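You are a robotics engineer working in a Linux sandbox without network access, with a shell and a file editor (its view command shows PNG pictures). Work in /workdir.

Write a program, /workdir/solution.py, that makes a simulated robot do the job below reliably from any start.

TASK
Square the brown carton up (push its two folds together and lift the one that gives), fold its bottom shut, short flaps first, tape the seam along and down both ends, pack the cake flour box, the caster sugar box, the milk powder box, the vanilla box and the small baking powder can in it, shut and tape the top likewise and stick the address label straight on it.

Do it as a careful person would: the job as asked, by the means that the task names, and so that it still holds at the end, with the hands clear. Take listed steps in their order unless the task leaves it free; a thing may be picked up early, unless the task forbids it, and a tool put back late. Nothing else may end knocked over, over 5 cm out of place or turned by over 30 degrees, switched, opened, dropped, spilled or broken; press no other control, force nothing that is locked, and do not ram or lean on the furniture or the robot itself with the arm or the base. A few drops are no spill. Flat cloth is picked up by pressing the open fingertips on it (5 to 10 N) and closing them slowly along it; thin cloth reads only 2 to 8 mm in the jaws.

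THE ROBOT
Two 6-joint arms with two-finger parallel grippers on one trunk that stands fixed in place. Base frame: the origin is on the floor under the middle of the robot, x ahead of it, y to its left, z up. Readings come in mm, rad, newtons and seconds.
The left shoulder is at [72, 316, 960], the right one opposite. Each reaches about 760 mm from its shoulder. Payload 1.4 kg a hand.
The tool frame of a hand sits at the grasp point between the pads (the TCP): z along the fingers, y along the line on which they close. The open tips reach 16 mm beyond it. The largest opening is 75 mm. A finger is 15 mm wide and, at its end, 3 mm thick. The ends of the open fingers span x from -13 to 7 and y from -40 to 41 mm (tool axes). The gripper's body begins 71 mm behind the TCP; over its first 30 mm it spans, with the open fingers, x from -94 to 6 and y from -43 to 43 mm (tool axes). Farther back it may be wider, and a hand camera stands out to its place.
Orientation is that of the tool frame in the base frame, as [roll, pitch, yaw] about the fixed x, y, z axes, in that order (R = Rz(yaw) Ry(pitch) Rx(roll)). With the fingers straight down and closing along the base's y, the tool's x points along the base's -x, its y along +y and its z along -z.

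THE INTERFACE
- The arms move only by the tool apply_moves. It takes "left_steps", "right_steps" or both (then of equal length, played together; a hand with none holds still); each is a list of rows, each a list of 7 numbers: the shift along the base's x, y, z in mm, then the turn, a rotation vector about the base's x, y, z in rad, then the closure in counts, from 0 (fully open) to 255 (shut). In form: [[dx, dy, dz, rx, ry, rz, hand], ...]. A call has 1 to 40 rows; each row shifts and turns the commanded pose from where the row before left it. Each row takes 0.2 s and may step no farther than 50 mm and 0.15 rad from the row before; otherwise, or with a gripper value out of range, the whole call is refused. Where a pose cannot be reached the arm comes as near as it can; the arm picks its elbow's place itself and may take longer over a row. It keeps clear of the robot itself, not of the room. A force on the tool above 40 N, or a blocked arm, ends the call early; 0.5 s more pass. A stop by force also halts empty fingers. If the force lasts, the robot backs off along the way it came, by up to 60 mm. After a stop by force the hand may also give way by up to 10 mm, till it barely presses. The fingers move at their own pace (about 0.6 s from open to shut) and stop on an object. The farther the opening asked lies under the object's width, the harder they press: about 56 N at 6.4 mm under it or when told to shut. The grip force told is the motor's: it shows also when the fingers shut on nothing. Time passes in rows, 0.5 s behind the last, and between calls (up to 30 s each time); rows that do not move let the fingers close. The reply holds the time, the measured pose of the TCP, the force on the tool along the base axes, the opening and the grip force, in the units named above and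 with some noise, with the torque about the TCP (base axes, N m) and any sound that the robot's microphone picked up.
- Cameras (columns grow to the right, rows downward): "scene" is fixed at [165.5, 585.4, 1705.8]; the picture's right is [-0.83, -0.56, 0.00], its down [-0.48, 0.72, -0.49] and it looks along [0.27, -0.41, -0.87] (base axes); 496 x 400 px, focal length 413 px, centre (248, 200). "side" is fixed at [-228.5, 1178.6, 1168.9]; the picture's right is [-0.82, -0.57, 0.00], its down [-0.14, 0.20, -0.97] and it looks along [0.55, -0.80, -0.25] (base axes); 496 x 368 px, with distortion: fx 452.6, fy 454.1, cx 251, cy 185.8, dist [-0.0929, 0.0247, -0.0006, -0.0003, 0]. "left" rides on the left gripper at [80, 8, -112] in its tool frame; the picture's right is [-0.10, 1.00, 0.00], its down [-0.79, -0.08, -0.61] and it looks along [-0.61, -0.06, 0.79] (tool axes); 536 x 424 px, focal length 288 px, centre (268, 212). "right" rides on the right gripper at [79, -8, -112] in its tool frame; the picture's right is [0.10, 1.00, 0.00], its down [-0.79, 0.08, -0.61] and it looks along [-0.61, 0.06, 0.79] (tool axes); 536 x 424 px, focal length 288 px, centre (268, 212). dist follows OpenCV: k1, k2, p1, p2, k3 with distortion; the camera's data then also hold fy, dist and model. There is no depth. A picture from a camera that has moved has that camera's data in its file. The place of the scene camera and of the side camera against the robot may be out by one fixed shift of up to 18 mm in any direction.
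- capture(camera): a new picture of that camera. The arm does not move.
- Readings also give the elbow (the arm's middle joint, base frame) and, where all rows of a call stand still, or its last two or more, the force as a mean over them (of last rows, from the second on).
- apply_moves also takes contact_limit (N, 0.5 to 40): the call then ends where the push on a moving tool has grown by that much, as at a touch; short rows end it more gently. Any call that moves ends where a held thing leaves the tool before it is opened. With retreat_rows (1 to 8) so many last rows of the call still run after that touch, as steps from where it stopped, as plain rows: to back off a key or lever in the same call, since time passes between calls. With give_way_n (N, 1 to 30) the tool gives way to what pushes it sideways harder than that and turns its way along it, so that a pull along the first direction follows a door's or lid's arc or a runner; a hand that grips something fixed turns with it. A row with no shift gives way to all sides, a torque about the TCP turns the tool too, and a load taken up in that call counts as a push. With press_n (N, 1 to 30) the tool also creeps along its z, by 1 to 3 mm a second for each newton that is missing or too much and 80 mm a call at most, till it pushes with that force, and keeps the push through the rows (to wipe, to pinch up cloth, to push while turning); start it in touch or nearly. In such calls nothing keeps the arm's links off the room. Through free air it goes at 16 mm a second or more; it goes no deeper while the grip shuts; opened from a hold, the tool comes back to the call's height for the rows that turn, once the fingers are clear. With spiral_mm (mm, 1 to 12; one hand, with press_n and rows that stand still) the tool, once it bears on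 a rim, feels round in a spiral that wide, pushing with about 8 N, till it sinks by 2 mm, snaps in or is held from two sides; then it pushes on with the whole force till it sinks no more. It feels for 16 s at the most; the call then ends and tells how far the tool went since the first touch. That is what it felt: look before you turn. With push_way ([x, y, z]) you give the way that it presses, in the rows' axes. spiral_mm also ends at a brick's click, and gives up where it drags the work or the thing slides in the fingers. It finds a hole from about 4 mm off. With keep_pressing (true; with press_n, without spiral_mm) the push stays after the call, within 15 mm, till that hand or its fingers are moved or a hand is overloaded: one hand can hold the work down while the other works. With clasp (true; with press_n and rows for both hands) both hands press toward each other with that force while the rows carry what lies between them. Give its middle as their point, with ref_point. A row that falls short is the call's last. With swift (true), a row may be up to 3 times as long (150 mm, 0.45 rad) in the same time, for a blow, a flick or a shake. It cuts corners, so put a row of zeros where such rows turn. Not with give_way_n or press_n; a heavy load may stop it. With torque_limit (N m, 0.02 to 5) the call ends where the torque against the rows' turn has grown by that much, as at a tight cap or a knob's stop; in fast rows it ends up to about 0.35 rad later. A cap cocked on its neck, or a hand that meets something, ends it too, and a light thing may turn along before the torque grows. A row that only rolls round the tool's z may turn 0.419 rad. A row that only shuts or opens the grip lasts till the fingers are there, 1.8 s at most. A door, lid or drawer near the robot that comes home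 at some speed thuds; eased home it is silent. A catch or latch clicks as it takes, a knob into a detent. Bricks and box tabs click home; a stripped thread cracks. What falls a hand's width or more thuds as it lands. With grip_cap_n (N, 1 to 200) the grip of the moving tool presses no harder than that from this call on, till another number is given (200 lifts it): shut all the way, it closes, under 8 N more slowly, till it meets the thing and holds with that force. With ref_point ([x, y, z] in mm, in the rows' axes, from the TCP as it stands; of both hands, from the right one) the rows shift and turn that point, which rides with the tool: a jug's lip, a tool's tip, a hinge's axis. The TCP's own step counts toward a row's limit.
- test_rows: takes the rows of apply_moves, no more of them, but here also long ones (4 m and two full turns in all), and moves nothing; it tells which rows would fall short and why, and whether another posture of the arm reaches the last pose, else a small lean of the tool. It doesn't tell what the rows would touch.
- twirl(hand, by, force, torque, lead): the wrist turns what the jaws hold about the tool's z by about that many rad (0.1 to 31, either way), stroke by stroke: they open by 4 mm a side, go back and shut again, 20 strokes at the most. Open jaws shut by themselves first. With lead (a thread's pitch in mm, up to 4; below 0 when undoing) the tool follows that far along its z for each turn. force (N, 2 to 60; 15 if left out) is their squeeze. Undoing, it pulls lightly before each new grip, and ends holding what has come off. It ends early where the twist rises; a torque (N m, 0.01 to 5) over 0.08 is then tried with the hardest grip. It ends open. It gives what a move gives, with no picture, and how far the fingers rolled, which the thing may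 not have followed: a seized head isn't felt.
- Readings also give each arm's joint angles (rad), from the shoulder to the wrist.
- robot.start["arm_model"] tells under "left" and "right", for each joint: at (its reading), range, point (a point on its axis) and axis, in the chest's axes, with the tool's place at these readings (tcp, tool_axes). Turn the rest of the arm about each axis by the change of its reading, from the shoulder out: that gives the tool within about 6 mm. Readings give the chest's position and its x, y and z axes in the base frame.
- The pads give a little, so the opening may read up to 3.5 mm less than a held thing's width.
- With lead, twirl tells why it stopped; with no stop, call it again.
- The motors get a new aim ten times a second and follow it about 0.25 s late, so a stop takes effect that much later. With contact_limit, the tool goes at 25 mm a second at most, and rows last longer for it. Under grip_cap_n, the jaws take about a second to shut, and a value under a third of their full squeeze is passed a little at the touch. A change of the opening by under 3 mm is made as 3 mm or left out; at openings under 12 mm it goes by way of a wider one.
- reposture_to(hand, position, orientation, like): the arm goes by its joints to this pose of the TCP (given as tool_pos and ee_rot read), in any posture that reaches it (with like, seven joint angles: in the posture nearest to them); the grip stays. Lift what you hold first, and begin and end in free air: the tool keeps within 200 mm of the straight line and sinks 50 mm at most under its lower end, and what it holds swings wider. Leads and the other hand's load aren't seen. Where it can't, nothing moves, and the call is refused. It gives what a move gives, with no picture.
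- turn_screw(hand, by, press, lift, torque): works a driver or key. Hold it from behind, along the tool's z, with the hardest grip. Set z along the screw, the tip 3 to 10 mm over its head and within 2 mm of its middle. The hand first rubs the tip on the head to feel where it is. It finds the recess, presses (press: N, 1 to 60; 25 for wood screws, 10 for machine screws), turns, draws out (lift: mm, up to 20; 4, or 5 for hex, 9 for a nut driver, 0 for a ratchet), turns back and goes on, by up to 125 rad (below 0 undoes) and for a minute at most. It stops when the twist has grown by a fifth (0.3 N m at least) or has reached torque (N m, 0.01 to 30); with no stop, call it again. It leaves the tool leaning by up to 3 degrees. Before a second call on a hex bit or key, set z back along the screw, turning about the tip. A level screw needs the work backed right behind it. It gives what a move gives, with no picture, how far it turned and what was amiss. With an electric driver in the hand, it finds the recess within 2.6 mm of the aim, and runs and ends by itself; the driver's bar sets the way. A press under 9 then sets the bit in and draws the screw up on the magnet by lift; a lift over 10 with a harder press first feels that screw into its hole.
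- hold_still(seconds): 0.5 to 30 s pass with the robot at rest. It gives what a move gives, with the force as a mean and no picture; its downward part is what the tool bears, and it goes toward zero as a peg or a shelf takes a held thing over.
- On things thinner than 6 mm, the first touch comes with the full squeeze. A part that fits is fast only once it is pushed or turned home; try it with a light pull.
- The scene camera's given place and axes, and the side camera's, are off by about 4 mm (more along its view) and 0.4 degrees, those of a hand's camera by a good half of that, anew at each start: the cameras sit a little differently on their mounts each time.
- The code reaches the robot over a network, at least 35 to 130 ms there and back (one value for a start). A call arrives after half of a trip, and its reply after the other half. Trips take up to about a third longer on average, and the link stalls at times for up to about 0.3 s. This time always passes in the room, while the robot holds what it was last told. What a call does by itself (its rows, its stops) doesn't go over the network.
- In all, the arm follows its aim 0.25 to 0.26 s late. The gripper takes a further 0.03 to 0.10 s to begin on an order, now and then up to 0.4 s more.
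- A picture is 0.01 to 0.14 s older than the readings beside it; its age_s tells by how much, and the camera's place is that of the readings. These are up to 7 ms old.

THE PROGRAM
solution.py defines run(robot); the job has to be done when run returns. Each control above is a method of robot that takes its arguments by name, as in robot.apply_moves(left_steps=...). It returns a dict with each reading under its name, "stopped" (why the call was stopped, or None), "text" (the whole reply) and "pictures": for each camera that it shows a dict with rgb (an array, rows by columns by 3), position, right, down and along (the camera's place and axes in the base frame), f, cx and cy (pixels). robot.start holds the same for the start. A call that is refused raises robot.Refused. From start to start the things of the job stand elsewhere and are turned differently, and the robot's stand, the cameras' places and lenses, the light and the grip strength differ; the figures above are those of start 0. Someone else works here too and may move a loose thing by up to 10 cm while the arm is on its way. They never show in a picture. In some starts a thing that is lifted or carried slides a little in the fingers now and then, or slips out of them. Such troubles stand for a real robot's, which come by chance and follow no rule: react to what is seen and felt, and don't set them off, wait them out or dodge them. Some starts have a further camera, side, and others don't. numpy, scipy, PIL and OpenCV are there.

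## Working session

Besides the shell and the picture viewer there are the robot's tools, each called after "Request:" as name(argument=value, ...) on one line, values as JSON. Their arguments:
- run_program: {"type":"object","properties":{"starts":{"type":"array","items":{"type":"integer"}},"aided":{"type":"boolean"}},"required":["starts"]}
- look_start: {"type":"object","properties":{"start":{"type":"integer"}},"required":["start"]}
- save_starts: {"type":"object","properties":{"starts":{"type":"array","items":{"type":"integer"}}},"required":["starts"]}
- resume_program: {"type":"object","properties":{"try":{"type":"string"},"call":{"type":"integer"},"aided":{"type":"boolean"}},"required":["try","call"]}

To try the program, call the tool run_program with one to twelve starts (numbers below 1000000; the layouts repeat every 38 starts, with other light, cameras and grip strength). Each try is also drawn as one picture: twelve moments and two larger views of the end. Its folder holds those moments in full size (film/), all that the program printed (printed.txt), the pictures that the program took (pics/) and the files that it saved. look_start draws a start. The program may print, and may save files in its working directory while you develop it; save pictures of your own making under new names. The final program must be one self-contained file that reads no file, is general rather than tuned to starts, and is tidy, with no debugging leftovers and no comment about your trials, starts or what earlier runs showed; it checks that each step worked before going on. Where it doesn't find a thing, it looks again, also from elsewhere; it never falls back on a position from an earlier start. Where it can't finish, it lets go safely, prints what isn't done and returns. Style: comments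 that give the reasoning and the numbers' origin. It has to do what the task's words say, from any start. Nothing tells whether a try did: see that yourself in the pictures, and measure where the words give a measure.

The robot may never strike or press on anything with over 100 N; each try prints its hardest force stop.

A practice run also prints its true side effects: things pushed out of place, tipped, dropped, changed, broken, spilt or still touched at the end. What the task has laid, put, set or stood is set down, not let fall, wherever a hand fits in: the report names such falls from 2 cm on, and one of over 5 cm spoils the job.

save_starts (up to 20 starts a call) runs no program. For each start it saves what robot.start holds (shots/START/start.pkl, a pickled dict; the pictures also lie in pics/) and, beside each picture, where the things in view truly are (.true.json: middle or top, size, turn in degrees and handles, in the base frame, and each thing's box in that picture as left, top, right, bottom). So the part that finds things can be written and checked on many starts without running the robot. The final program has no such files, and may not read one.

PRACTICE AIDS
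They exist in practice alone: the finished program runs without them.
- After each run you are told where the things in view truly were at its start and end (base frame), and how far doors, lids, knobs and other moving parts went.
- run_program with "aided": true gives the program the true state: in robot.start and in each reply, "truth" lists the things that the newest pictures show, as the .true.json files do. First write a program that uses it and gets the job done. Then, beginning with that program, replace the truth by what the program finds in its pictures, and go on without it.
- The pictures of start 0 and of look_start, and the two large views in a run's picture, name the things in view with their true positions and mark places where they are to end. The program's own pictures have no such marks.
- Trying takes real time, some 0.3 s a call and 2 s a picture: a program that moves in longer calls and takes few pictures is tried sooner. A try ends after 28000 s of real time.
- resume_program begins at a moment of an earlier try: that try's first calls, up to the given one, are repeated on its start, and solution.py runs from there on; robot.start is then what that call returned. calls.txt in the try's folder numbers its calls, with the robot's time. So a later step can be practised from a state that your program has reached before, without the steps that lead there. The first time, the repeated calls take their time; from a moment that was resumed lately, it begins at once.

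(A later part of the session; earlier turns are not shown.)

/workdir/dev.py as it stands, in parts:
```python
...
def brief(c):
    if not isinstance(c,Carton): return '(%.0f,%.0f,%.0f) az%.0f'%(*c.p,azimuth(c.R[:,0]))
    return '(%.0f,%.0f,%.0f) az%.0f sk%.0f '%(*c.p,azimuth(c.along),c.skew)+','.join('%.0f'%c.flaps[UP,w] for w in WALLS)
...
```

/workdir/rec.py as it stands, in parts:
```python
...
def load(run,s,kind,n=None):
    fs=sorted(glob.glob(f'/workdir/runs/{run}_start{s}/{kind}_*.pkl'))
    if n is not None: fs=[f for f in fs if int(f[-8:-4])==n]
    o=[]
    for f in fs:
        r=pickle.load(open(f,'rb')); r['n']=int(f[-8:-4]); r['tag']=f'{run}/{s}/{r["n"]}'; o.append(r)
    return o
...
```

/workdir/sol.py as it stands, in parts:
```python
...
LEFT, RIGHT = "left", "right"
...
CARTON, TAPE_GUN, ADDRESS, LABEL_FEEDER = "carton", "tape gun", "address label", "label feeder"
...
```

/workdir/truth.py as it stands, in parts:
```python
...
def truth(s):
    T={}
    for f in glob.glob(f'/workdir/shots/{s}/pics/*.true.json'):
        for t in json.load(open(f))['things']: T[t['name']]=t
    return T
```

```bash
cd /workdir; cat src/d_carton.py; cat dev.py
```

```text
# ----------------------------------------------------------------------------------------------
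# The carton: four walls round a parallelogram, and eight flaps. Sizes as measured in pictures.
# ----------------------------------------------------------------------------------------------
LONG, WIDE, HIGH, FLAP, CARD = 220.0, 150.0, 101.0, 75.0, 3.5
UP, DOWN = 1, -1
NEAR, FAR = "near", "far"
WALLS = (LEFT, RIGHT, NEAR, FAR)
OUTWARD = {LEFT: 1, RIGHT: -1, NEAR: 1, FAR: -1}
OPPOSITE = {**OTHER, NEAR: FAR, FAR: NEAR}
FLAPS = list(product((UP, DOWN), WALLS))


class Carton(Thing):
    """Middle p, and axes R: along the seam to the left, toward the robot, and up to the end being worked on.

    skew is the angle by which the end walls have risen from flat (90 degrees: square), and flaps
    holds how far each (end, wall) flap is folded in (90 degrees: shut). taped names the ends that are.
    """

    faintest = 0.37    # once it is shut, half of its edges lie between faces of the same shade

    def __init__(self, p, R, skew=90.0):
        self.p, self.R, self.skew, self.flaps, self.taped = p, R, skew, dict.fromkeys(FLAPS, 0.0), ()

    along = property(lambda self: unit(self.R[:, 0] * [1, 1, 0]))
    away = property(lambda self: cross(self.along, Z))
    stands = property(lambda self: abs(self.R[2, 2]) > 0.5)
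    # Short flaps that are folded in keep the walls square; without them the carton shears at a touch.
    firm = property(lambda self: any(min(self.flaps[end, hand] for hand in SIDE) > 45 for end in (UP, DOWN)))
    top = property(lambda self: self.p + (HIGH / 2 + CARD) * Z)

    def changed(self, by):
        """As for any thing; further figures change the skew and then the flaps' angles."""
        by = np.pad(by, (0, 15 - len(by)))
        return super().changed(by).but(skew=self.skew + by[6],
                                       flaps={key: self.flaps[key] + more for key, more in zip(FLAPS, by[7:])})

    def folded(self, **angles):
        """With the named upper flaps at these angles."""
        return self.but(flaps={**self.flaps, **{(UP, wall): angle for wall, angle in angles.items()}})

    def put(self, x, y, heading):
        """Slid to this place, with the seam at this azimuth."""
        return self.at(vec(x, y, self.p[2]), rot(Z, heading - azimuth(self.along)) @ self.R)

    def resting(self, gap=0.0):
        """Raised or lowered till its lowest corner is this far over the table."""
        return self.at(self.p + (TABLE + gap - min(box.corners()[:, 2].min() for box in self.boxes())) * Z, self.R)

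    def ends_swapped(self):
        """The same carton, with its sides named as after half a turn about the upright."""
        return self.but(R=self.R * [-1, -1, 1], flaps={(end, wall): self.flaps[end, OPPOSITE[wall]] for end, wall in FLAPS})

    def faces_swapped(self):
        """The same carton, with its sides named as after half a turn about the seam."""
        return self.but(R=self.R * [1, -1, -1], skew=180 - self.skew, taped=tuple(-end for end in self.taped),
                        flaps={(end, wall): self.flaps[-end, wall if wall in SIDE else OPPOSITE[wall]] for end, wall in FLAPS})

    def encloses(self, p, margin=0.0):
        return (np.abs((p - self.p) @ self.R)[:2] < vec(LONG, WIDE) / 2 + margin).all()

    def wall(self, name):
        """The middle of a wall's inner face, its outward normal, its direction and its width."""
        (along, toward, up), s = self.R.T, OUTWARD[name]
        across = toward * sind(self.skew) + along * cosd(self.skew)
        if name in SIDE:
            return self.p + s * LONG / 2 * along, s * cross(across, up), across, WIDE
        return self.p + s * WIDE / 2 * across, s * toward, along, LONG

    def flap(self, wall, angle=None, end=UP):
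        """The middle of a flap's crease, the way from there to its free edge, and its outward normal."""
        angle = self.flaps[end, wall] if angle is None else angle
        (middle, out, _, _), up = self.wall(wall), end * self.R[:, 2]
        # The short flaps' creases lie one card's thickness farther in, so that the long ones shut over them.
        crease = middle + (HIGH / 2 - CARD * (wall in SIDE)) * up
        return crease, up * cosd(angle) - out * sind(angle), out * cosd(angle) + up * sind(angle)

    def boxes(self):
        """The flaps in the order of FLAPS, then the walls."""
        panels = []
        for end, wall in FLAPS:
            crease, way, normal = self.flap(wall, end=end)
            width = WIDE - 2 * CARD if wall in SIDE else LONG
            panels.append(Box(crease + FLAP / 2 * way + CARD / 2 * normal, frame(way, y=normal), (width, CARD, FLAP)))
        for middle, out, _, width in map(self.wall, WALLS):
            panels.append(Box(middle + CARD / 2 * out, frame(self.R[:, 2], y=out), (width, CARD, HIGH)))
        return panels

    solids = boxes

    def edges(self):
        return box_edges(self.boxes())

    def variants(self):
        return [self.but(skew=self.skew + more) for more in ((0, -8, 8, -16, 16) if self.stands and not self.firm else (0,))]

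    def matched(self, views, others):
        if not self.stands:
            return fitted(self, (10, 10, 2 + 4 * abs(sind(2 * self.skew)), 0, 0, 6, 0.1 * (self.skew - 2)), views, others)
        return fitted(self, (8, 8, 2, 0, 0, 4, 5), views, others, (4, 3, 2, 1.5))

    def refined(self, views, corrected, others):
        """The card's two faces give twin edges, so the fit is also begun 6 mm off. Flaps spring back by
        amounts that differ, so each loose upper one is tried at all angles, with a bonus for the expected one."""
        if not self.stands:
            return self, corrected
        starts = (self.changed(np.r_[6 * way, 0, 0, 0]) for way in (self.along, self.away, -self.along, -self.away))
        carton, corrected = max([(self, corrected), *(start.matched(views, others) for start in starts)],
                                key=lambda fit: merit(*fit, others))
        for k, wall in enumerate(() if UP in self.taped else WALLS):
            def score(angle):
                total, seen = support(carton.folded(**{wall: angle}), corrected, others, range(12 * k, 12 * k + 12), 2.0)
                return total - 0.33 * seen + 8 * (abs(angle - self.flaps[UP, wall]) < 12)
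            carton = carton.folded(**{wall: max(np.arange(-68, 105, 4.0), key=score)})
        flaps = [(4 if end == UP else 2) * (end not in self.taped) for end, _ in FLAPS]
        return fitted(carton, (5, 5, 2, 0.7, 0.7, 3, 4, *flaps), views, others, (3, 2, 2, 1.5, 1.2, 1))
# development harness: runs sol.STEPS with logging against the truth, checkpoints, saved views
import sys,pickle,os,glob,time,traceback
import numpy as np
np.set_printoptions(precision=1,suppress=True,linewidth=170)
import sol
from scipy.optimize import least_squares
cv2=sol.cv2; cv2.setNumThreads(1)
from sol import *
KNOWN=('clock','left_','right_','chest','left joints allow','right joints allow','stops so far')
OPT=dict(override=False,verbose=False,scene=False)
class Link:
    def __init__(s,robot,n=0): s.r=robot; s.start=robot.start; s.Refused=robot.Refused; s.n=n; s.truth={}; s.last={}; s.clock=robot.start.get('clock',0)
    def __getattr__(s,name):
        f=getattr(s.r,name)
        def call(**kw):
            try: r=f(**kw)
            except Exception as e: print('   ! refused',s.n,where(),str(e)[:200]); raise
            s.n+=1; s.clock=r.get('clock',s.clock)
            if name=='capture': s.last={t['name']:t for t in r.get('truth') or []}; s.truth.update(s.last)
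            else:
                s.truth={}
                x=[l for l in r['text'].split('\n') if not l.startswith(KNOWN)]
                if x: print('   !',s.n,where(),' | '.join(x)[:200],file=MOVES if all(l.startswith('heard: rip') or l=='heard: snap' for l in x) else sys.stdout)
            return r
        return call
SKIP={'call','send','play','follow','lead','lead_both','shift','grip','travel','settle','pictures','locate','locate_with','bring','approach','look','confirm','where','_follow','_locate','_look','_confirm','<lambda>','<listcomp>','<dictcomp>','_require','require','_choose','choose','go','_send'}
def where():
    f=sys._getframe(1)
    while f.f_back and f.f_code.co_name in SKIP: f=f.f_back
    return '%s:%d'%(f.f_code.co_name,f.f_lineno-f.f_code.co_firstlineno)
FR=[np.zeros(3),np.eye(3)]
def to_arm(p): return FR[1]@vec(*p)+FR[0]
TNAME={CAN:'small baking powder can',TAPE_GUN:'red tape gun',**{n:n for n in (FLOUR,SUGAR,MILK,VANILLA,ADDRESS)}}
def fit_frame(job,T):
    P=[(vec(*T[t]['centre']),job.things[n].p,n) for n,t in TNAME.items() if t in T and n in job.things]
    if 'brown carton' in T: w=job.carton.wall(NEAR); P.append((vec(*T['brown carton']['centre']),w[0]+1.75*w[1],CARTON))
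    r=lambda x:np.ravel([(rot(Z,x[2]+1e-9)@a-b)[:2]+x[:2] for a,b,_ in P])
    x=least_squares(r,np.zeros(3),loss='soft_l1').x; FR[:]=vec(*x[:2],0),rot(Z,x[2]+1e-9)
    print('frame',x,' '.join('%s(%.0f,%.0f)'%(p[2].split()[-2 if 'box' in p[2] else -1],*e) for p,e in zip(P,r(x).reshape(-1,2))))
def variants(c): return [c,c.ends_swapped(),c.faces_swapped(),c.faces_swapped().ends_swapped()]
WN={'front':NEAR,'back':FAR,'left':LEFT,'right':RIGHT}
def true_carton(T,guess):
    obs=[((UP if n.split()[3]=='bottom' else DOWN,WN[n.split()[2]]),to_arm(t['pivot']),FR[1]@vec(*t['axis']),t['now']) for n,t in T.items() if n.endswith('flap')]
    if len(obs)<2: return None
    w=[T['brown carton '+n]['now'] if n!='back wall' else 180-T['brown carton '+n]['now'] for n in ('left wall','right wall','back wall') if 'brown carton '+n in T]
    best=None
    for k,g in enumerate(variants(guess)):
        c=g.but(skew=w[0] if w else g.skew,flaps={**g.flaps,**{o[0]:o[3] for o in obs}})
        def res(x):
            d=c.changed(x); o=[]
            for (e,wl),p,a,_ in obs:
                cr,way,n=d.flap(wl,0,e); o+=[cr+1.75*n-p,60*(cross(n,way)-a)]
            return np.r_[np.ravel(o),x[3:]*.005]
        s=least_squares(res,np.zeros(6)); cost=np.linalg.norm(s.x[3:])/57+np.abs(s.fun).max()/20
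        if best is None or cost<best[0]:
            t=variants(c.changed(s.x))[k]; mark=variants(g.but(flaps={**dict.fromkeys(FLAPS,0),**{o[0]:1 for o in obs}}))[k]
            t.seen=[key for key in FLAPS if mark.flaps[key]]; t.has_skew=bool(w); t.res=np.abs(s.fun).max(); best=cost,t
    return best[1]
def true_thing(name,T,guess):
    if name==CARTON: return true_carton(T,guess)
    t=T.get(TNAME.get(name))
    if t:
        per=90 if name in(TAPE_GUN,ADDRESS) else 180; d=(t['yaw']+azimuth(FR[1][:,0])-azimuth(guess.R[:,0])+per/2)%per-per/2
        o=guess.at(to_arm(t['centre']),rot(Z,d+1e-9)@guess.R); o.tilt=t.get('tilt'); return o
def brief(c):
    if not isinstance(c,Carton): return '(%.0f,%.0f,%.0f) az%.0f'%(*c.p,azimuth(c.R[:,0]))
    return '(%.0f,%.0f,%.0f) az%.0f sk%.0f '%(*c.p,azimuth(c.along),c.skew)+','.join('%.0f'%c.flaps[UP,w] for w in WALLS)
def differ(c,t):
    e=(c.p-t.p); r=np.degrees(rotvec(c.R@t.R.T))
    if not isinstance(c,Carton): return 'd(%.0f,%.0f,%.0f) yaw%.1f tilt%s'%(*e,r[2],t.tilt),np.abs(e[:2]).max()>9 or abs(r[2])>6
    f=[c.flaps[UP,w]-t.flaps[UP,w] if (UP,w) in t.seen else None for w in WALLS]
    low=[t.flaps[k] for k in t.seen if k[0]==DOWN and abs(t.flaps[k]-c.flaps[k])>5]
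    return ('d(%.0f,%.0f,%.0f) r(%.0f,%.0f,%.1f) '%(*e,*r)+('sk%.0f '%(c.skew-t.skew) if t.has_skew else '')+','.join('?' if v is None else '%.0f'%v for v in f)+(' low%s'%low if low else ''),
            np.abs(e).max()>9 or abs(r[2])>4 or abs(c.skew-t.skew)>6 or max(abs(v or 0) for v in f)>9)
def bare(v):
    v=copy(v); v.__dict__={k:x for k,x in v.__dict__.items() if k not in('gradients','edge_maps')}; v.colour_maps={}; return v
VIEWS=[]
look0=Robot.look
def _look(s,hand):
    v=look0(s,hand); v.truth=s.link.last; v.n=s.link.n; v.tool=s.arm[hand].pose(); v.width=s.arm[hand].width; v.hold=s.hold; VIEWS.append(v)
    if sys._getframe(1).f_code.co_name in('measure_hold','pack','lay_label','take_label','test'): pickle.dump(dict(views=[bare(v)],things=dict(s.things),frame=list(FR),where=where(),packed=list(s.packed)),open('shot_%04d.pkl'%s.link.n,'wb'))
    return v
Robot.look=_look
def record(kind,job,**k):
    things={n:t for n,t in job.things.items()}
    pickle.dump(dict(views=[bare(v) for v in VIEWS],things=things,frame=list(FR),where=where(),**k),open('%s_%04d.pkl'%(kind,job.link.n),'wb'))
merit0=sol.merit; MER=[]
def _merit(*a): m=merit0(*a); MER.append(m); return m
sol.merit=_merit
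locate0=Job.locate
def _locate(s,name,*g,**k):
    VIEWS.clear(); MER.clear(); guess=g[0] if g else s.things[name]; t0=time.process_time()
    try: c=locate0(s,name,*g,**k); err=None
    except Trouble as e: c,err=guess,e
    t1=time.process_time()-t0
    if OPT['scene']: s.link.capture(camera='scene')
    t=true_thing(name,s.link.truth,c); d,bad=differ(c,t) if t else ('',False)
    print('#%d %s %s %s m%.2f/%dv %.0fs %s%s'%(s.link.n,where(),name.split()[-2 if 'box' in name else -1],brief(c),max(MER or [0]),len(VIEWS),t1,d,' BAD' if bad or err else ''))
    record('loc',s,name=name,guesses=g or (guess,),result=c,true=t)
    if OPT['override'] and t and (bad or err):
        s.note(name,t); return t
    if err: raise err
    return c
Job.locate=_locate
confirm0=Job.confirm
def _confirm(s,name,*hands):
    VIEWS.clear(); MER.clear(); c=s.things[name]; err=None
    try: confirm0(s,name,*hands)
    except Trouble as e: err=e
    t=true_thing(name,s.link.truth,c); d,bad=differ(c,t) if t else ('',False)
    if err or bad or OPT['verbose']: print('   c',s.link.n,where(),np.round(np.array(MER)*100),d,err or '')
    record('con',s,name=name,true=t,merit=list(MER))
    if err and not(OPT['override'] and not bad): raise err
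Job.confirm=_confirm
follow0=Robot.follow
def _follow(s,paths,*a,**k):
    try: follow0(s,paths,*a,**k)
    finally:
        o=''
        for h in paths:
            m=s.arm[h]; p,R=m.pose(); o+=' %s%s e%s r%s F%s w%.1f'%(h[0],np.int32(np.round(m.point(m.touch))),np.int32(np.round(m.point(m.touch)-m.aim[0]-m.aim[1]@m.touch)),np.int32(np.round(np.degrees(rotvec(R@m.aim[1].T)))),np.int32(np.round(m.force)),m.width)
        print(s.link.n,where(),o,file=MOVES)
Robot.follow=_follow
send0=Robot.send; LAG=[]
def _send(s,commands,**k):
    try: send0(s,commands,**k)
    finally:
        for h in commands:
            a=s.arm[h]; LAG.append(dict(n=s.link.n,where=where(),hand=h,rows=np.float32([joints_for(h,*c[:2])[0] for c in commands[h]]),q=a.q,way=a.way.copy(),bias=a.bias.copy(),load=a.load,push=a.push,touch=a.touch,force=a.force,aim=a.reading_for(a.aim),stopped=s.reading.get('stopped')))
Robot.send=_send
tape0=sol.tape_on
def _tape(views,points,across,normal):
    r=tape0(views,points,across,normal); print('   tape',''.join('#' if x else '.' for x in r),end='\n' if normal[2]<.5 or sys._getframe(1).f_code.co_name=='find_rolled' else '')
    pickle.dump(dict(views=[bare(v) for v in views],args=(points,across,normal)),open('tape_%04d_%d.pkl'%(views[-1].n,normal[2]>.5),'wb')); return r
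sol.tape_on=_tape
hold0=sol.measure_hold
def _hold(job):
    MER.clear(); hold0(job); p,R=job.hold; g=hold_of(GUN,gun_grasp(GUN)); d=p+R@ROLLER-g[0]-g[1]@ROLLER
    print('   hold',job.link.n,'m%.2f'%max(MER),d,file=MOVES if np.abs(d).max()<8 and max(MER)>.3 else sys.stdout)
sol.measure_hold=_hold
label0=sol.measure_label
def _label(job):
    VIEWS.clear(); MER.clear()
    try: r=label0(job); print('   label',job.link.n,'m%.2f/%dv'%(max(MER),len(VIEWS)),r[0]-job.hold[0],np.degrees(rotvec(r[1]@job.hold[1].T))); return r
    finally: record('lab',job)
sol.measure_label=_label
inside0=sol.look_inside
def _inside(job,name):
    VIEWS.clear(); MER.clear(); inside0(job,name); r=name in job.packed; t=job.link.last.get(TNAME[name]); c=job.carton
    print('   inside',job.link.n,name.split()[-2],r,'m%.2f/%dv'%(max(MER),len(VIEWS)),t and ((to_arm(t['centre'])-slot(c,name).p)@np.column_stack([c.along,c.away,Z]),t.get('tilt')))
    record('ins',job,name=name,packed=list(job.packed)); return r
sol.look_inside=_inside
choose0=Job.choose
def _choose(s,work,thing=None):
    e,c=s.best_choice(work,thing or s.carton)
    if e<3: print('   low',where(),c,round(e))
    return choose0(s,work,thing)
Job.choose=_choose
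def save_ck(job,k):
    job.grip({h:a.grip for h,a in job.arm.items()},wait=1)
    d={a:b for a,b in job.__dict__.items() if a not in('link','reading')}
    pickle.dump((job.link.n,d,list(FR)),open('ck_%d.pkl'%k,'wb')); print('== ck%d call %d t%.0f'%(k,job.link.n,job.link.clock))
def begin(robot,frm=None,**opt):
    global MOVES
    OPT.update(opt); sys.stdout=open('log.txt','w',buffering=1); MOVES=open('moves.txt','w',buffering=1)
    if frm is None: return Job(Link(robot)),0
    run_,k=frm; n,d,fr=pickle.load(open(glob.glob(f'/workdir/runs/{run_}*')[0]+f'/ck_{k}.pkl','rb')); FR[:]=fr
    L=Link(robot,n); L.start=pickle.load(open('/workdir/shots/0/start.pkl','rb')); job=Job(L); job.__dict__.update(d); job.reading=robot.start
    for h,a in job.arm.items():
        old=a.read_pose[0]; a.read(robot.start); assert np.linalg.norm(old-a.read_pose[0])<8,'RESUME MISMATCH'
    return job,k
def main(robot,frm=None,upto=99,steps=None,**opt):
    job,k0=begin(robot,frm,**opt)
    for k,(name,step) in enumerate(STEPS):
        if k<k0 or k>=upto or (steps and k not in steps): continue
        t=time.process_time(); VIEWS.clear(); MER.clear()
        try: step(job)
        except Exception as e:
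            print('FAILED',name,repr(e),[f'{f.name}:{f.lineno}' for f in traceback.extract_tb(sys.exc_info()[2])][1:]); job.link.capture(camera='scene'); break
        finally:
            pickle.dump(LAG,open('lag.pkl','wb'))
            if k==0:
                T={t['name']:t for t in robot.start.get('truth',[])}
                for v in VIEWS: T.update(v.truth)
                if T and CARTON in job.things: fit_frame(job,T)
                record('survey',job); print('edge',job.table_edge,'views',len(VIEWS),'carton',CARTON in job.things and brief(job.carton))
        print('-- %s cpu %.0fs'%(name,time.process_time()-t),end=' '); save_ck(job,k+1)
    return job
def adopt(robot,run,n):
    """a job for a resumed self-contained run: calibration from its replay, the arms as they now read"""
    job,_=begin(robot); job.link.n=n; job.__dict__.update(pickle.load(open('/workdir/old/cal_%s.pkl'%run,'rb'))); job.doubted={}
    for a in job.arm.values(): a.read(robot.start); a.aim=a.pose(); a.command=a.read_pose; a.grip=jaws(a.width)
    return job
```

```bash
cd /workdir; export OPENBLAS_NUM_THREADS=1; cat > t286.py <<'E'
import dev,sol,pickle,glob,sys
from dev import *
for f in sorted(glob.glob('runs/10[12]*/survey_*.pkl')):
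    d=pickle.load(open(f,'rb')); T={}
    for v in d['views']: T.update(v.truth)
    b=d['things']['board']; g=T.get('red tape gun')
    print(f.split('/')[1],'board',brief(b),'gun true',g['centre'],g['yaw'],'gun',TAPE_GUN in d['things'] and brief(d['things'][TAPE_GUN]), len(d['views']))
E
python3 t286.py; sed -n 1,60p src/c_calib.py
```

```text
101_start266 board (555,-358,742) az8 gun true [544.0, -269.0, 777.0] 9.0 gun (544,-283,779) az8 20
101_start270 board (491,-435,743) az0 gun true [499.0, -359.0, 777.0] 0.0 gun (493,-358,779) az0 20
101_start272 board (471,-393,742) az0 gun true [474.0, -321.0, 777.0] 0.0 gun (474,-317,779) az0 20
101_start274 board (481,-369,743) az-7 gun true [510.0, -287.0, 777.0] -6.0 gun (493,-295,779) az-7 20
101_start276 board (568,-415,742) az5 gun true [561.0, -344.0, 777.0] 4.0 gun (564,-339,778) az5 20
101_start277 board (447,-311,743) az0 gun true [446.0, -241.0, 777.0] -1.0 gun (451,-236,780) az0 20
101_start278 board (471,-469,743) az5 gun true [475.0, -399.0, 777.0] 5.0 gun (466,-391,781) az5 20
101_start279 board (503,-348,743) az6 gun true [491.0, -290.0, 777.0] 3.0 gun (497,-271,781) az6 20
101_start280 board (475,-314,743) az15 gun true [457.0, -261.0, 777.0] 12.0 gun (460,-241,780) az15 20
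101_start281 board (457,-297,743) az3 gun true [459.0, -228.0, 777.0] 2.0 gun (455,-221,780) az3 20
101_start282 board (449,-340,743) az-3 gun true [474.0, -255.0, 777.0] -2.0 gun (456,-264,778) az-5 20
101_start283 board (506,-300,743) az2 gun true [511.0, -213.0, 777.0] 3.0 gun (507,-224,777) az2 20
102_start236 board (481,-370,743) az-7 gun true [510.0, -287.0, 777.0] -6.0 gun (492,-295,779) az-7 20
102_start247 board (522,-374,743) az15 gun true [507.0, -302.0, 777.0] 15.0 gun (504,-300,780) az15 20
102_start262 board (521,-284,742) az2 gun true [526.0, -209.0, 777.0] 2.0 gun (519,-210,779) az2 20
102_start270 board (491,-436,743) az-0 gun true [499.0, -359.0, 777.0] 0.0 gun (492,-360,779) az-0 20
102_start274 board (481,-370,742) az-7 gun true [510.0, -287.0, 777.0] -6.0 gun (492,-296,779) az-7 20
102_start276 board (569,-413,742) az5 gun true [561.0, -344.0, 777.0] 4.0 gun (564,-337,777) az5 20
102_start278 board (470,-470,743) az5 gun true [475.0, -399.0, 777.0] 5.0 gun (465,-392,781) az5 20
102_start280 board (476,-316,743) az15 gun true [457.0, -261.0, 777.0] 12.0 gun (460,-243,781) az15 20
102_start284 board (407,-384,743) az1 gun true [409.0, -312.0, 777.0] 0.0 gun (412,-308,779) az1 21
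102_start285 board (524,-375,742) az16 gun true [507.0, -301.0, 777.0] 15.0 gun (505,-300,780) az16 20
102_start286 board (413,-384,741) az2 gun true [409.0, -212.0, 777.0] 0.0 gun False 21
102_start287 board (548,-395,743) az-2 gun true [561.0, -306.0, 777.0] -1.0 gun (554,-318,777) az-2 20
# ----------------------------------------------------------------------------------------------
# Calibration: the joints' offsets, from how the same spots appear in pictures from many postures.
# ----------------------------------------------------------------------------------------------
def feature_tracks(views):
    """Spots seen in two or more pictures, as lists of (picture number, pixel)."""
    sift, matcher, found = cv2.SIFT_create(1200, contrastThreshold=0.015), cv2.BFMatcher(), []
    for view in views:
        keys, marks = sift.detectAndCompute(cv2.cvtColor(view.rgb, cv2.COLOR_RGB2GRAY), view.free.astype(np.uint8))
        # OpenCV's SIFT reports places a quarter pixel too far right and down.
        found.append((np.array([k.pt for k in keys]).reshape(-1, 2) - 0.25, marks))
    parent = {}

    def root(item):
        while parent.setdefault(item, item) != item:
            item = parent[item]
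        return item

    for i, a in enumerate(views):
        for j, b in enumerate(views[:i]):
            if min(len(found[i][0]), len(found[j][0])) < 12:
                continue
            pairs = np.array([(m.queryIdx, m.trainIdx) for m, second in matcher.knnMatch(found[i][1], found[j][1], k=2)
                              if m.distance < 0.75 * second.distance]).reshape(-1, 2)
            if len(pairs) < 10:
                continue
            flat_a, flat_b = (found[i][0][pairs[:, 0]] - a.centre) / a.f, (found[j][0][pairs[:, 1]] - b.centre) / b.f
            agree = cv2.findEssentialMat(flat_a, flat_b, np.eye(3), cv2.RANSAC, 0.99, 1 / a.f)[1]
            if agree is not None and agree.sum() >= 9:
                for m, n in pairs[agree.ravel() > 0]:
                    parent[root((i, m))] = root((j, n))
    groups = {}
    for item in list(parent):
        groups.setdefault(root(item), []).append(item)
    return [[(i, found[i][0][k]) for i, k in group] for group in groups.values()
            if len({i for i, _ in group}) == len(group)]


def meeting_point(origins, directions):
    """The point nearest to several rays, and how well they fix it (0: parallel)."""
    d = directions / np.linalg.norm(directions, axis=1, keepdims=True)
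    across = np.eye(3) - d[:, :, None] * d[:, None, :]
    total = across.sum(0)
    return np.linalg.solve(total + 1e-9 * np.eye(3), np.einsum("nij,nj->i", across, origins)), np.linalg.eigvalsh(total)[0]


def pixel_slopes(view, points):
    """How pixels move with their points (n, 2, 3) and with a shift and turn of the camera (n, 2, 6)."""
    lever = points - view.p
    local = lever @ view.R
    slope = np.zeros((len(points), 2, 3))
    slope[:, 0, 0] = slope[:, 1, 1] = 1
    slope[:, :, 2] = -local[:, :2] / local[:, 2:]
    slope = (view.f / local[:, 2])[:, None, None] * slope @ view.R.T
    return slope, np.concatenate([-slope, np.cross(slope, lever[:, None, :])], 2)


def camera_slopes(view):
    """How a hand camera shifts and turns with each joint (6, 6), and with its mount (6, 6)."""
    _, R, points, axes = chain(view.hand, view.q)
    return np.hstack([np.cross(axes, view.p - points), axes]).T, np.kron(np.eye(2), R)
```

```bash
cd /workdir; export OPENBLAS_NUM_THREADS=1; cat > t286.py <<'E'
import dev,sol,pickle,glob,sys
from dev import *
d=pickle.load(open(glob.glob('runs/102_start286/survey_*.pkl')[0],'rb'))
for v in d['views']:
    if v.hand==RIGHT: print(v.n,v.tool[0],[ (v.truth.get(n) or {}).get('centre') for n in('red tape gun','address label')])
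E
python3 t286.py; sed -n 60,200p src/c_calib.py; cat src/z_run.py
```

```text
3 [ 233.1 -417.4 1072.5] [[409.0, -212.0, 777.0], [320.0, -359.0, 823.0]]
6 [ 350.3 -400.2  999.7] [[409.0, -212.0, 777.0], [320.0, -359.0, 823.0]]
9 [ 340.3 -399.3 1021.4] [[409.0, -212.0, 777.0], [320.0, -359.0, 823.0]]
12 [ 329.6 -229.4 1002.2] [[409.0, -212.0, 777.0], [320.0, -359.0, 823.0]]
15 [ 290.2 -149.  1079.9] [[409.0, -212.0, 777.0], [320.0, -359.0, 823.0]]
18 [ 370.6 -190.1  999.3] [[409.0, -212.0, 777.0], [320.0, -359.0, 823.0]]
21 [ 379.5 -220.   980.8] [[409.0, -212.0, 777.0], [320.0, -359.0, 823.0]]
24 [ 261.1 -520.4 1049.4] [None, [320.0, -359.0, 823.0]]
27 [ 330.7 -380.4 1059.6] [[409.0, -212.0, 777.0], [320.0, -359.0, 823.0]]
30 [ 187.4 -360.3 1043.1] [None, [320.0, -359.0, 823.0]]
33 [ 180.6 -211.7  969.2] [[409.0, -212.0, 777.0], [320.0, -359.0, 823.0]]
36 [ 237.1 -381.8  969.6] [[409.0, -212.0, 777.0], [320.0, -359.0, 823.0]]
    return np.hstack([np.cross(axes, view.p - points), axes]).T, np.kron(np.eye(2), R)


# Spread of the unknowns before any picture: joint offsets and play (measured over many postures), the
# gears' give, and the mount (the stated 2 mm and 0.25 degrees).
OFFSET_SPREAD = np.radians([0.6, 0.6, 0.6, 2.5, 2.5, 2.5])
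PLAY_SPREAD = np.radians([0.18, 0.1, 0.1, 0.2, 0.2, 0.2])
ARM_SPREAD = np.r_[OFFSET_SPREAD, 0.5 * GEAR_GIVE, [1.5] * 3, np.radians([0.2] * 3)]


class Calibration:
    """Bundle adjustment over both arms' unknowns (18 each) and each picture's joint play (6)."""

    def __init__(self, arms, views):
        self.arms, self.views = arms, views
        self.values = np.zeros(36 + 6 * len(views))
        self.spread = np.r_[ARM_SPREAD, ARM_SPREAD, np.tile(PLAY_SPREAD, len(views))]
        self.apply()
        points, sightings = [], []
        for track in feature_tracks(views):
            origins = np.array([views[i].p for i, _ in track])
            point, firmness = meeting_point(origins, np.array([views[i].rays(pixel) for i, pixel in track]))
            # Keep what lies on or over the table, seen from two sides, and off by no more than 9 degrees.
            miss = max(np.linalg.norm(views[i].project(point) - pixel) for i, pixel in track)
            if firmness > 0.01 and miss < 45 and 150 < point[0] < 1100 and abs(point[1]) < 800 and 660 < point[2] < 1200:
                sightings += [(i, len(points), *pixel) for i, pixel in track]
                points.append(point)
        self.points, sightings = np.array(points).reshape(-1, 3), np.array(sightings).reshape(-1, 4)
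        self.seen_in, self.seen, self.pixels = sightings[:, 0].astype(int), sightings[:, 1].astype(int), sightings[:, 2:]
        self.miss = np.zeros(len(sightings))

    def apply(self):
        for k, hand in enumerate(SIDE):
            arm, own = self.arms[hand], self.values[18 * k:18 * k + 18]
            arm.offset, arm.give, arm.mount = own[:6].copy(), GEAR_GIVE + own[6:12], own[12:].copy()
        for i, view in enumerate(self.views):
            place(view, self.arms[view.hand], self.values[36 + 6 * i:42 + 6 * i])

    def camera_by_values(self, i):
        view, slopes = self.views[i], np.zeros((6, len(self.values)))
        by_joint, by_mount = camera_slopes(view)
        first = 18 * list(SIDE).index(view.hand)
        slopes[:, first:first + 18] = np.hstack([by_joint, by_joint * view.torque, by_mount])
        slopes[:, 36 + 6 * i:42 + 6 * i] = by_joint
        return slopes

    def step(self, tolerance, more=(0, 0)):
        """One Gauss-Newton step; sightings off by over tolerance pixels count less and less.

        more: a further normal matrix and gradient over the cameras' shifts and turns, which are returned.
        """
        n, m = len(self.views), len(self.points)
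        cameras, gradient = np.zeros((6 * n, 6 * n)), np.zeros(6 * n)
        mixed, own, own_gradient = np.zeros((6 * n, m, 3)), np.tile(1e-5 * np.eye(3), (m, 1, 1)), np.zeros((m, 3))
        for i, view in enumerate(self.views):
            mine, block = self.seen_in == i, slice(6 * i, 6 * i + 6)
            which = self.seen[mine]
            error = view.project(self.points[which]) - self.pixels[mine]
            self.miss[mine] = np.linalg.norm(error, axis=1)
            # A feature's place is good to about 0.4 pixels.
            weight = 1 / (0.4 * np.sqrt(1 + (self.miss[mine] / tolerance) ** 2))
            by_point, by_camera = (s * weight[:, None, None] for s in pixel_slopes(view, self.points[which]))
            error = error * weight[:, None]
            cameras[block, block] = np.einsum("nki,nkj->ij", by_camera, by_camera)
            gradient[block] = np.einsum("nki,nk->i", by_camera, error)
            mixed[block, which] = np.einsum("nki,nkj->inj", by_camera, by_point)
            own[which] += np.einsum("nki,nkj->nij", by_point, by_point)
            own_gradient[which] += np.einsum("nki,nk->ni", by_point, error)
        inverse = np.linalg.inv(own)
        reduced = np.einsum("cmi,mij->cmj", mixed, inverse).reshape(6 * n, -1)
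        cameras -= reduced @ mixed.reshape(6 * n, -1).T
        gradient -= reduced @ own_gradient.ravel()
        cameras, gradient = cameras + more[0], gradient + more[1]
        slopes = np.vstack([self.camera_by_values(i) for i in range(n)]) * self.spread
        normal = slopes.T @ cameras @ slopes + np.eye(len(self.values))
        change = -np.linalg.solve(normal, slopes.T @ gradient + self.values / self.spread)
        self.values += change * self.spread
        self.points -= np.einsum("mij,mj->mi", inverse, own_gradient + np.einsum("cmi,c->mi", mixed, slopes @ change))
        self.apply()
        return slopes @ change

    def solve(self):
        for k in range(22):
            self.step(max(0.6, 20 * 0.8 ** k))

    def refine(self, things, heights):
        """Go on with the edges of some things as well: their known sizes and heights (to 0.5 mm) fix scale and level."""
        free = vec(1, 1, 1, 0, 0, 1) > 0
        for reach in (2, 2, 2, 1.5, 1.2, 1.2):
            more, equations = [0, 0], {}
            for name, height in heights.items():
                matrix, gradient = edge_equations(things[name], free, self.views, bulk_of(things, name), reach)
                gradient[2] += 4 * (things[name].p[2] - height)
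                own, mixed = np.linalg.inv(matrix[:4, :4] + np.diag((0.01, 0.01, 4, 0.01))), matrix[:4, 4:]
                more = [more[0] + matrix[4:, 4:] - mixed.T @ own @ mixed, more[1] + gradient[4:] - mixed.T @ own @ gradient[:4]]
                equations[name] = own, mixed, gradient[:4]
            change = self.step(0.6, more)
            for name, (own, mixed, gradient) in equations.items():
                things[name] = things[name].changed(np.eye(6)[free].T @ -own @ (gradient + mixed @ change))


def pointing(tilt, toward=0.0, roll=0.0):
    """Tool axes with the fingers raised by tilt degrees from straight down, toward that azimuth."""
    return rot(Z, toward) @ rot(Y, -tilt) @ frame(-Z, x=-X) @ rot(Z, roll)


# Postures of the left arm for the survey (the right one mirrors them): place, tilt, azimuth, roll.
# They keep 200 mm over the table, short of the leaflet, and turn every wrist joint both ways.
SURVEY = [((235, 420, 1070), 17, 5, 0), ((350, 400, 1000), 8, 0, -40), ((340, 400, 1020), 45, -55, -25),
          ((330, 230, 1000), 55, -20, 45), ((290, 150, 1080), 20, -20, 0), ((370, 190, 1000), 22, -10, 65),
          ((380, 220, 980), 40, 25, -60), ((260, 520, 1050), 12, 10, 30), ((330, 380, 1060), 25, 40, 10)]


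def survey_pose(hand, place, tilt, toward, roll):
    s = SIDE[hand]
    return vec(*place) * [1, s, 1], pointing(tilt, s * toward, s * roll)


def survey(robot):
    """Look over the table from all survey postures and calibrate the arms from the pictures."""
    views = []
    for arm in robot.arm.values():
        arm.grip = SHUT    # shut fingers hide less of the picture
    for posture in SURVEY:
        robot.swing({hand: survey_pose(hand, *posture) for hand in SIDE}, speed=160, wait=2)
        views += [robot.look(hand) for hand in SIDE]
    calibration = Calibration(robot.arm, views)
    calibration.solve()
    for arm in robot.arm.values():
        arm.aim = arm.pose()
    return calibration
# ----------------------------------------------------------------------------------------------
# The job from beginning to end.
# ----------------------------------------------------------------------------------------------
def get_gun_ready(job):
    move_gun(job, "turn the tape gun", lambda: gun_resting_place(job))


def erect_carton(job):
    job.attempt("square the carton up", lambda: square_up(job), lambda: find_lying(job, job.carton.skew),
                lambda: is_square(job.carton), tries=9)


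def stand_carton(job):
    lay = job.carton
    job.attempt("stand the carton up", lambda: carry(job, [], shutting(job)),
                lambda: job.locate(CARTON, job.carton, lay), lambda: job.carton.stands)


def shut_bottom(job):
    fold_shut(job, 166)


def tape_bottom(job):
    tape_seam(job, [CLASP])


def set_upright(job):
    job.attempt("turn the carton over", lambda: turn_over(job), lambda: find_rolled(job), lambda: UP not in job.carton.taped)


def shut_top(job):
    fold_shut(job, 140)


def tape_top(job):
    tape_seam(job, [])


def put_gun_back(job):
    move_gun(job, "put the tape gun back", lambda: job.gun_home)


STEPS = [("finding the things", look_round), ("readying the tape gun", get_gun_ready), ("squaring the carton up", erect_carton),
         ("standing it up", stand_carton), ("folding the bottom shut", shut_bottom), ("taping the bottom", tape_bottom),
         ("turning the carton over", set_upright), ("packing", pack_goods), ("folding the top shut", shut_top),
         ("taping the top", tape_top), ("sticking the label on", stick_label), ("putting the tape gun back", put_gun_back)]


def run(robot):
    job = Job(robot)
    for k, (_, step) in enumerate(STEPS):
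        try:
            step(job)
        except Trouble as trouble:
            print(f"Stopped: {trouble}. Not done: {', '.join(name for name, _ in STEPS[k:])}.")
            break
    job.withdraw()
    with suppress(Trouble):
        job.travel(PARKED)
```

```bash
cd /workdir; cat src/j_tape.py
```

```text
# ----------------------------------------------------------------------------------------------
# Taping. The left hand holds the carton while the gun comes up the right end and along the seam.
# The left end is out of the gun's reach, so the carton is turned round for a second strip.
# ----------------------------------------------------------------------------------------------
GUN_WEIGHT = 4.3    # N, as the arm reads it; it acts 10 mm ahead of the gun's middle
GUN_BALLS = np.vstack([rod(HANDLE - 62 * X, HANDLE + 58 * X, 16, 6), rod(ROLL, ROLL, 60, 1),
                       rod((100, -30, 0), (100, -30, 0), 32, 1), rod(ROLLER - 16 * Z, ROLLER + 16 * Z, 14, 3)])
GUN_JAWS = 50


def has_gun(arm):
    """Its handle reads 22 mm."""
    return 18 < arm.width < 25


def grip_gun(job, grasp):
    arm = job.arm[RIGHT]
    arm.grip = jaws(GUN_JAWS)
    job.approach({RIGHT: shifted(grasp, 70 * Z)}, TAPE_GUN)
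    job.gun_home = job.gun_home or job.things[TAPE_GUN]
    job.lead(RIGHT, shifted(grasp, 30 * Z), wait=1)
    job.settle(RIGHT, tries=2)
    job.lead(RIGHT, grasp, speed=80, wait=1)
    job.grip({RIGHT: SHUT}, wait=5)
    require(has_gun(arm), "the fingers missed the gun's handle")


def release_gun(job, gun):
    job.grip({RIGHT: jaws(GUN_JAWS)}, wait=3)
    job.arm[RIGHT].held = None
    job.shift(RIGHT, 80 * Z)
    return job.locate(TAPE_GUN, gun, hands=[RIGHT])


def gun_slide(gun, goal):
    """The gun's places on its way to the goal, turning about the roll."""
    turn, start, end = azimuth(gun.R.T @ goal.R[:, 0]), gun.p + gun.R @ ROLL, goal.p + goal.R @ ROLL
    places = [(start + share * (end - start), rot(Z, share * turn) @ gun.R) for share in np.linspace(0, 1, 7)]
    return [gun.at(roll - R @ ROLL, R) for roll, R in places]


def gun_work(grasps, *choices, enough=EASY):
    """The hand at, and over, each of the poses that grasps(gun, *choice) gives."""
    return Work(lambda *choice: [{RIGHT: shifted(grasp, height * Z)} for grasp in grasps(*choice) for height in (0, 72)],
                *choices, touches=(TAPE_GUN, "board", "table"), width=GUN_JAWS, enough=enough)


TAKING_GUN = gun_work(lambda gun: [gun_grasp(gun)])


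def slide_gun(job, goal):
    """A slanted hand tips the gun a little, so it is slanted only if it cannot reach it otherwise."""
    gun = job.things[TAPE_GUN]
    slant = job.choose(gun_work(lambda start, *slant: [gun_pivot_grasp(place, *slant) for place in (start, goal)],
                                (0, 12, -12, 22), (10, 25), enough=0), gun)
    grip_gun(job, gun_pivot_grasp(gun, *slant))
    job.lead(RIGHT, *(gun_pivot_grasp(place, *slant) for place in gun_slide(gun, goal)[1:]), speed=80, wait=2)
    require(gun_lies_at(release_gun(job, goal), goal), "the gun did not come along")


def gun_lies_at(gun, goal):
    return np.linalg.norm((gun.p - goal.p)[:2]) < 18 and abs(azimuth(gun.R.T @ goal.R[:, 0])) < 8


def move_gun(job, why, goal):
    job.attempt(why, lambda: slide_gun(job, goal()), lambda: find_gun(job), lambda: gun_lies_at(job.things[TAPE_GUN], goal()))


def gun_resting_place(job):
    """As the gun lies, the wrist cannot take it the way round that taping needs: turn it, and well out of the carton's way."""
    gun, board, places = job.things[TAPE_GUN], job.things["board"], []
    if job.gun_home is None:
        for turn, ahead, right in product(range(-30, -91, -5), range(-30, 91, 15), range(-20, 81, 10)):
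            R = rot(Z, turn) @ gun.R
            goal = gun.at(gun.p + gun.R @ (ROLL + vec(ahead, -right, 0)) - R @ ROLL, R)
            way = np.vstack([carried(GUN_BALLS, *place.pose) for place in gun_slide(gun, goal)[2:]])
            overhangs = (np.abs((goal.p + R @ ROLLER - board.p) @ board.R)[:2] > (165, 135)).any()
            if job.room.clearance(way, but=(TAPE_GUN, CARTON, "board", "table")) > 6:
                places.append((goal, (170 - ahead - right) / 400 - turn / 1000 + 0.6 * overhangs))
        job.gun_rest = job.best_place([TAKING_GUN, gun_work(lambda goal: [gun_pivot_grasp(goal)])], places)
    require(job.gun_rest, "there is no room to turn the tape gun")
    return job.gun_rest


def have_gun(job, hold):
    arm, (p, R), job.hold = job.arm[RIGHT], hold, hold
    arm.load, arm.touch, arm.held = (GUN_WEIGHT, p + R @ (10 * X)), p + R @ ROLLER, carried(GUN_BALLS, p, R)


def measure_hold(job):
    """The gun may slide or droop between the jaws. The hand's camera sees its roll, free of any error of the arm."""
    arm, (p, R) = job.arm[RIGHT], job.hold
    require(has_gun(arm), "the gun slipped out of the fingers")
    arm.held = None
    view = job.look(RIGHT)
    (view.p, view.R), view.doubt = hold_of(view, arm.pose()), ON_HAND
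    for slips in ([(0, 0)], product((0, 10, 20, -10), (0, 10, 20, -10))):
        guesses = [GUN.at(rot(Y, -droop) @ p + slide * X, rot(Y, -droop) @ R) for slide, droop in slips]
        fits = [fitted(guess, (4, 1.5, 4, 1, 3, 0.3), [view], [], CLOSE_REACHES) for guess in guesses]
        gun, views = max(fits, key=lambda fit: merit(*fit, []))
        if merit(gun, views, []) > 0.33:
            return have_gun(job, gun.pose)
    have_gun(job, job.hold)


def take_gun(job):
    if not job.suits([TAKING_GUN], find_gun(job)):
        slide_gun(job, job.gun_rest)
    gun = job.things[TAPE_GUN]
    grip_gun(job, gun_grasp(gun))
    have_gun(job, hold_of(job.forget(TAPE_GUN), gun_grasp(gun)))
    job.shift(RIGHT, 70 * Z, speed=60, wait=2)
    measure_hold(job)


def put_gun_down(job):
    job.travel({RIGHT: shifted(holding(job.gun_rest, job.hold), 70 * Z)}, wait=1)
    measure_hold(job)
    arm, pose = job.arm[RIGHT], holding(job.gun_rest, job.hold)
    job.lead(RIGHT, shifted(pose, 16 * Z), speed=80, wait=1)
    job.settle(RIGHT, tries=2)
    job.lead(RIGHT, shifted(pose, -2 * Z), speed=40, wait=1)
    arm.load = 0.0, 0 * Z
    job.lead(RIGHT, pose, speed=40, wait=1)
    release_gun(job, job.gun_rest)


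def find_gun(job):
    """A gun that has slipped out lies under the hand, turned any way."""
    arm = job.arm[RIGHT]
    if arm.held is not None:
        arm.held, arm.load = None, (0.0, 0 * Z)
        job.note(TAPE_GUN, job.under_hand(RIGHT, job.gun_rest, job.hold))
    guesses = (job.things[TAPE_GUN].changed(vec(0, 0, 0, 0, 0, turn)) for turn in (0, 90, 180, 270))
    return job.locate_with(("board", LABEL_FEEDER, ADDRESS), TAPE_GUN, *guesses, hands=[RIGHT])


STRADDLE = Work(lambda carton, lean: [{LEFT: astride(carton, height, lean)} for height in (0, 70)], (35, 42))
# The roller's way, as (along the seam, over the top, rake): to the end wall, up it, and round the corner in
# the air, since it would leap off the corner; then onto the top, along it, and up till the tape is cut.
# The tape bridges some 55 mm of card that the roller skips; this way skips 40.
TO_WALL, ON_WALL, UP_WALL = (-150, -49, -35), (-125, -49, -35), (-125, -24, -35)
STRIP_START, STRIP_END = -97, 50
ROUND_CORNER = (-128, -22, -35), (-138, -4, -30), (-132, 22, -15), (STRIP_START, 25, 5)
CUTTING = (STRIP_END, 12, 10), (STRIP_END, 46, 0), (STRIP_END - 12, 112, -20)
STRIP = Work(lambda carton: [{RIGHT: gun_grasp(gun_on(carton, *place))}
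                             for place in (TO_WALL, UP_WALL, *ROUND_CORNER[2:], *CUTTING[::2])],
             touches=(TAPE_GUN,), slack=-5)    # to bear the gun, the wrist is commanded 0.05 rad beyond its place
TAPING = [STRADDLE, STRIP]


def hold_shut(job):
    """A fingertip on each long flap, 55 mm from its crease; the jaws close as the flaps go down."""
    carton, arm, (lean,) = job.carton, job.arm[LEFT], job.choose(STRADDLE)
    rest = min((carton.flaps[UP, NEAR] + carton.flaps[UP, FAR]) / 2, 80)

    def stage(angle, force, above=0.0):
        return (*astride(carton, 55 * cosd(angle) + CARD * (sind(angle) - 1) + above, lean), -force * Z,
                jaws(2 * (FLAP - 55 * sind(angle) + CARD * cosd(angle))))

    arm.grip, arm.touch = OPEN, TOE
    job.approach({LEFT: stage(rest, 0, 34)[:2], RIGHT: job.arm[RIGHT].aim}, still=(RIGHT,))
    job.lead(LEFT, stage(rest, 0), speed=60, wait=1)
    way = [(rest + share * (90 - rest), 14 * share) for share in np.linspace(0.2, 1, 5)]
    job.lead(LEFT, *(stage(angle, force * sind(angle)) for angle, force in way), stage(90, 17), speed=30, wait=2)
    job.note(CARTON, carton.folded(near=90, far=90, left=90, right=90))
    require(arm.point(TOE)[2] < carton.top[2] + 7, "the long flaps did not go down")


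def rolling(job, place, aside, inward=0.0, down=0.0):
    """The waypoint that has the roller at this place, pressing toward the left end and down."""
    return *holding(gun_on(job.carton, *place, aside), job.hold), inward * job.carton.along - down * Z


def roller_offset(job):
    arm = job.arm[RIGHT]
    return arm.point(arm.touch) - job.carton.top


def roll_braced(job, waypoints, force, **options):
    """The left hand meets the gun's push on the end wall with a force that rises to this."""
    brace = [(*job.arm[LEFT].aim, -17 * Z - force * (k == len(waypoints)) * job.carton.along)
             for k in range(1, len(waypoints) + 1)]
    job.follow({RIGHT: waypoints, LEFT: brace}, **options)


def tape_up_wall(job):
    """The tape takes within 10 mm of the middle, and then rips off its roll audibly. Returns how far aside that was."""
    job.travel({RIGHT: rolling(job, TO_WALL, 0)[:2]}, wait=1)
    measure_hold(job)
    drift = 0.0
    for seam in (0, 0, -8, 8):
        aside, job.heard = seam - drift, ""
        job.lead(RIGHT, rolling(job, TO_WALL, aside))
        job.settle(RIGHT, tries=2)
        # It takes on a wall from 4.5 N and on the top from 3 N; the joints' friction may swallow 3 N more.
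        roll_braced(job, [rolling(job, ON_WALL, aside, force) for force in (0, 7.5)], 4, speed=40, wait=2)
        job.lead(RIGHT, rolling(job, UP_WALL, aside, 7.5, -0.5), speed=40, wait=1)
        if "rip" in job.heard:
            job.catch_up([RIGHT], Z)
            return seam
        drift = roller_offset(job) @ job.carton.away - aside
        roll_braced(job, [rolling(job, place, aside) for place in (UP_WALL, TO_WALL)], 0, speed=60)
    raise Trouble("the tape does not take on the end wall")


def tape_along_top(job, seam):
    left, right, aside, down = job.arm[LEFT], job.arm[RIGHT], seam, 8.0
    roll_braced(job, [rolling(job, place, aside) for place in ROUND_CORNER], 0, speed=60, wait=1)
    job.lead(RIGHT, rolling(job, (STRIP_START, 6, 5), aside), speed=40, wait=1)
    job.lead(RIGHT, rolling(job, (STRIP_START, 10, 5), aside, 1, down), speed=40, wait=2)
    for along in (-55, -15, STRIP_END):
        require(roller_offset(job)[2] > -4, "the roller ran off the top")
        if along == STRIP_END:
            # By now the tape holds the flaps, and the left hand is in the gun's way.
            job.lead(LEFT, (*left.aim, 0 * Z), shifted(left.aim, 40 * (Z + job.carton.along)), speed=100)
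            job.travel({LEFT: PARKED[LEFT]})
        aside -= 0.7 * (roller_offset(job) @ job.carton.away - seam)
        down = np.clip(down + 0.7 * (7 - GUN_WEIGHT - right.force[2]), 6, 13)
        job.lead(RIGHT, rolling(job, (along, 10, 10), aside, 1, down), speed=60, wait=2)
    job.lead(RIGHT, *(rolling(job, place, aside) for place in CUTTING), speed=100, wait=1)


def tape_on(views, points, across, normal):
    """For each point of a line on the card, whether there is tape: it is far less blue than the card 44 mm to either side."""
    shown = np.zeros(len(points), bool)
    for view in views:
        pixels = view.project(points[:, None] + np.outer((-14, -8, 8, 14, -48, -40, 40, 48), across))
        rgb = cv2.remap(cv2.blur(view.rgb, (3, 3)), np.float32(pixels), None, cv2.INTER_LINEAR) + 10.0
        blueness = np.log(rgb[..., 2] / rgb[..., 0])
        facing = unit(view.p - points[0]) @ normal > 0.2
        shown |= facing & view.shows(pixels).all(1) & (np.median(blueness[:, 4:], 1) - np.median(blueness[:, :4], 1) > 0.15)
    return shown


def check_strip(job):
    """The strip is to run from 40 mm down the right end to beyond the middle of the top."""
    carton, views = job.locate(CARTON), []
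    corner = carton.top - (LONG / 2 + CARD) * carton.along
    for swing, along in ((45, 85), (15, 45), (70, 120)):
        views += job.pictures(corner + along * carton.along - 10 * Z, [RIGHT], swing, 420)
        on_top = tape_on(views, corner + np.outer(range(10, 131, 10), carton.along), carton.away, Z)
        on_wall = tape_on(views, corner - np.outer(range(12, 41, 7), Z), carton.away, -carton.along)
        if on_top.all() and on_wall.all():
            break
    if on_top.mean() > 0.5:
        job.note(CARTON, carton.folded(**dict.fromkeys(WALLS, 90)).but(taped=(*carton.taped, UP)))
    require(on_top.all() and on_wall.all(), "the tape has not taken everywhere")


def tape_right_half(job, later):
    arrange(job, TAPING, later)
    take_gun(job)
    hold_shut(job)
    tape_along_top(job, tape_up_wall(job))
    put_gun_down(job)
    check_strip(job)


def tape_seam(job, later):
    def look_again():
        arm = job.arm[RIGHT]
        if arm.held is not None:
            (put_gun_down if has_gun(arm) else find_gun)(job)
        job.locate(CARTON)

    job.attempt("tape the seam", lambda: tape_right_half(job, []), look_again)
    turn_round(job, job.standing_place(TAPING, later, job.carton))
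    job.attempt("tape the seam's other half", lambda: tape_right_half(job, later), look_again)
```

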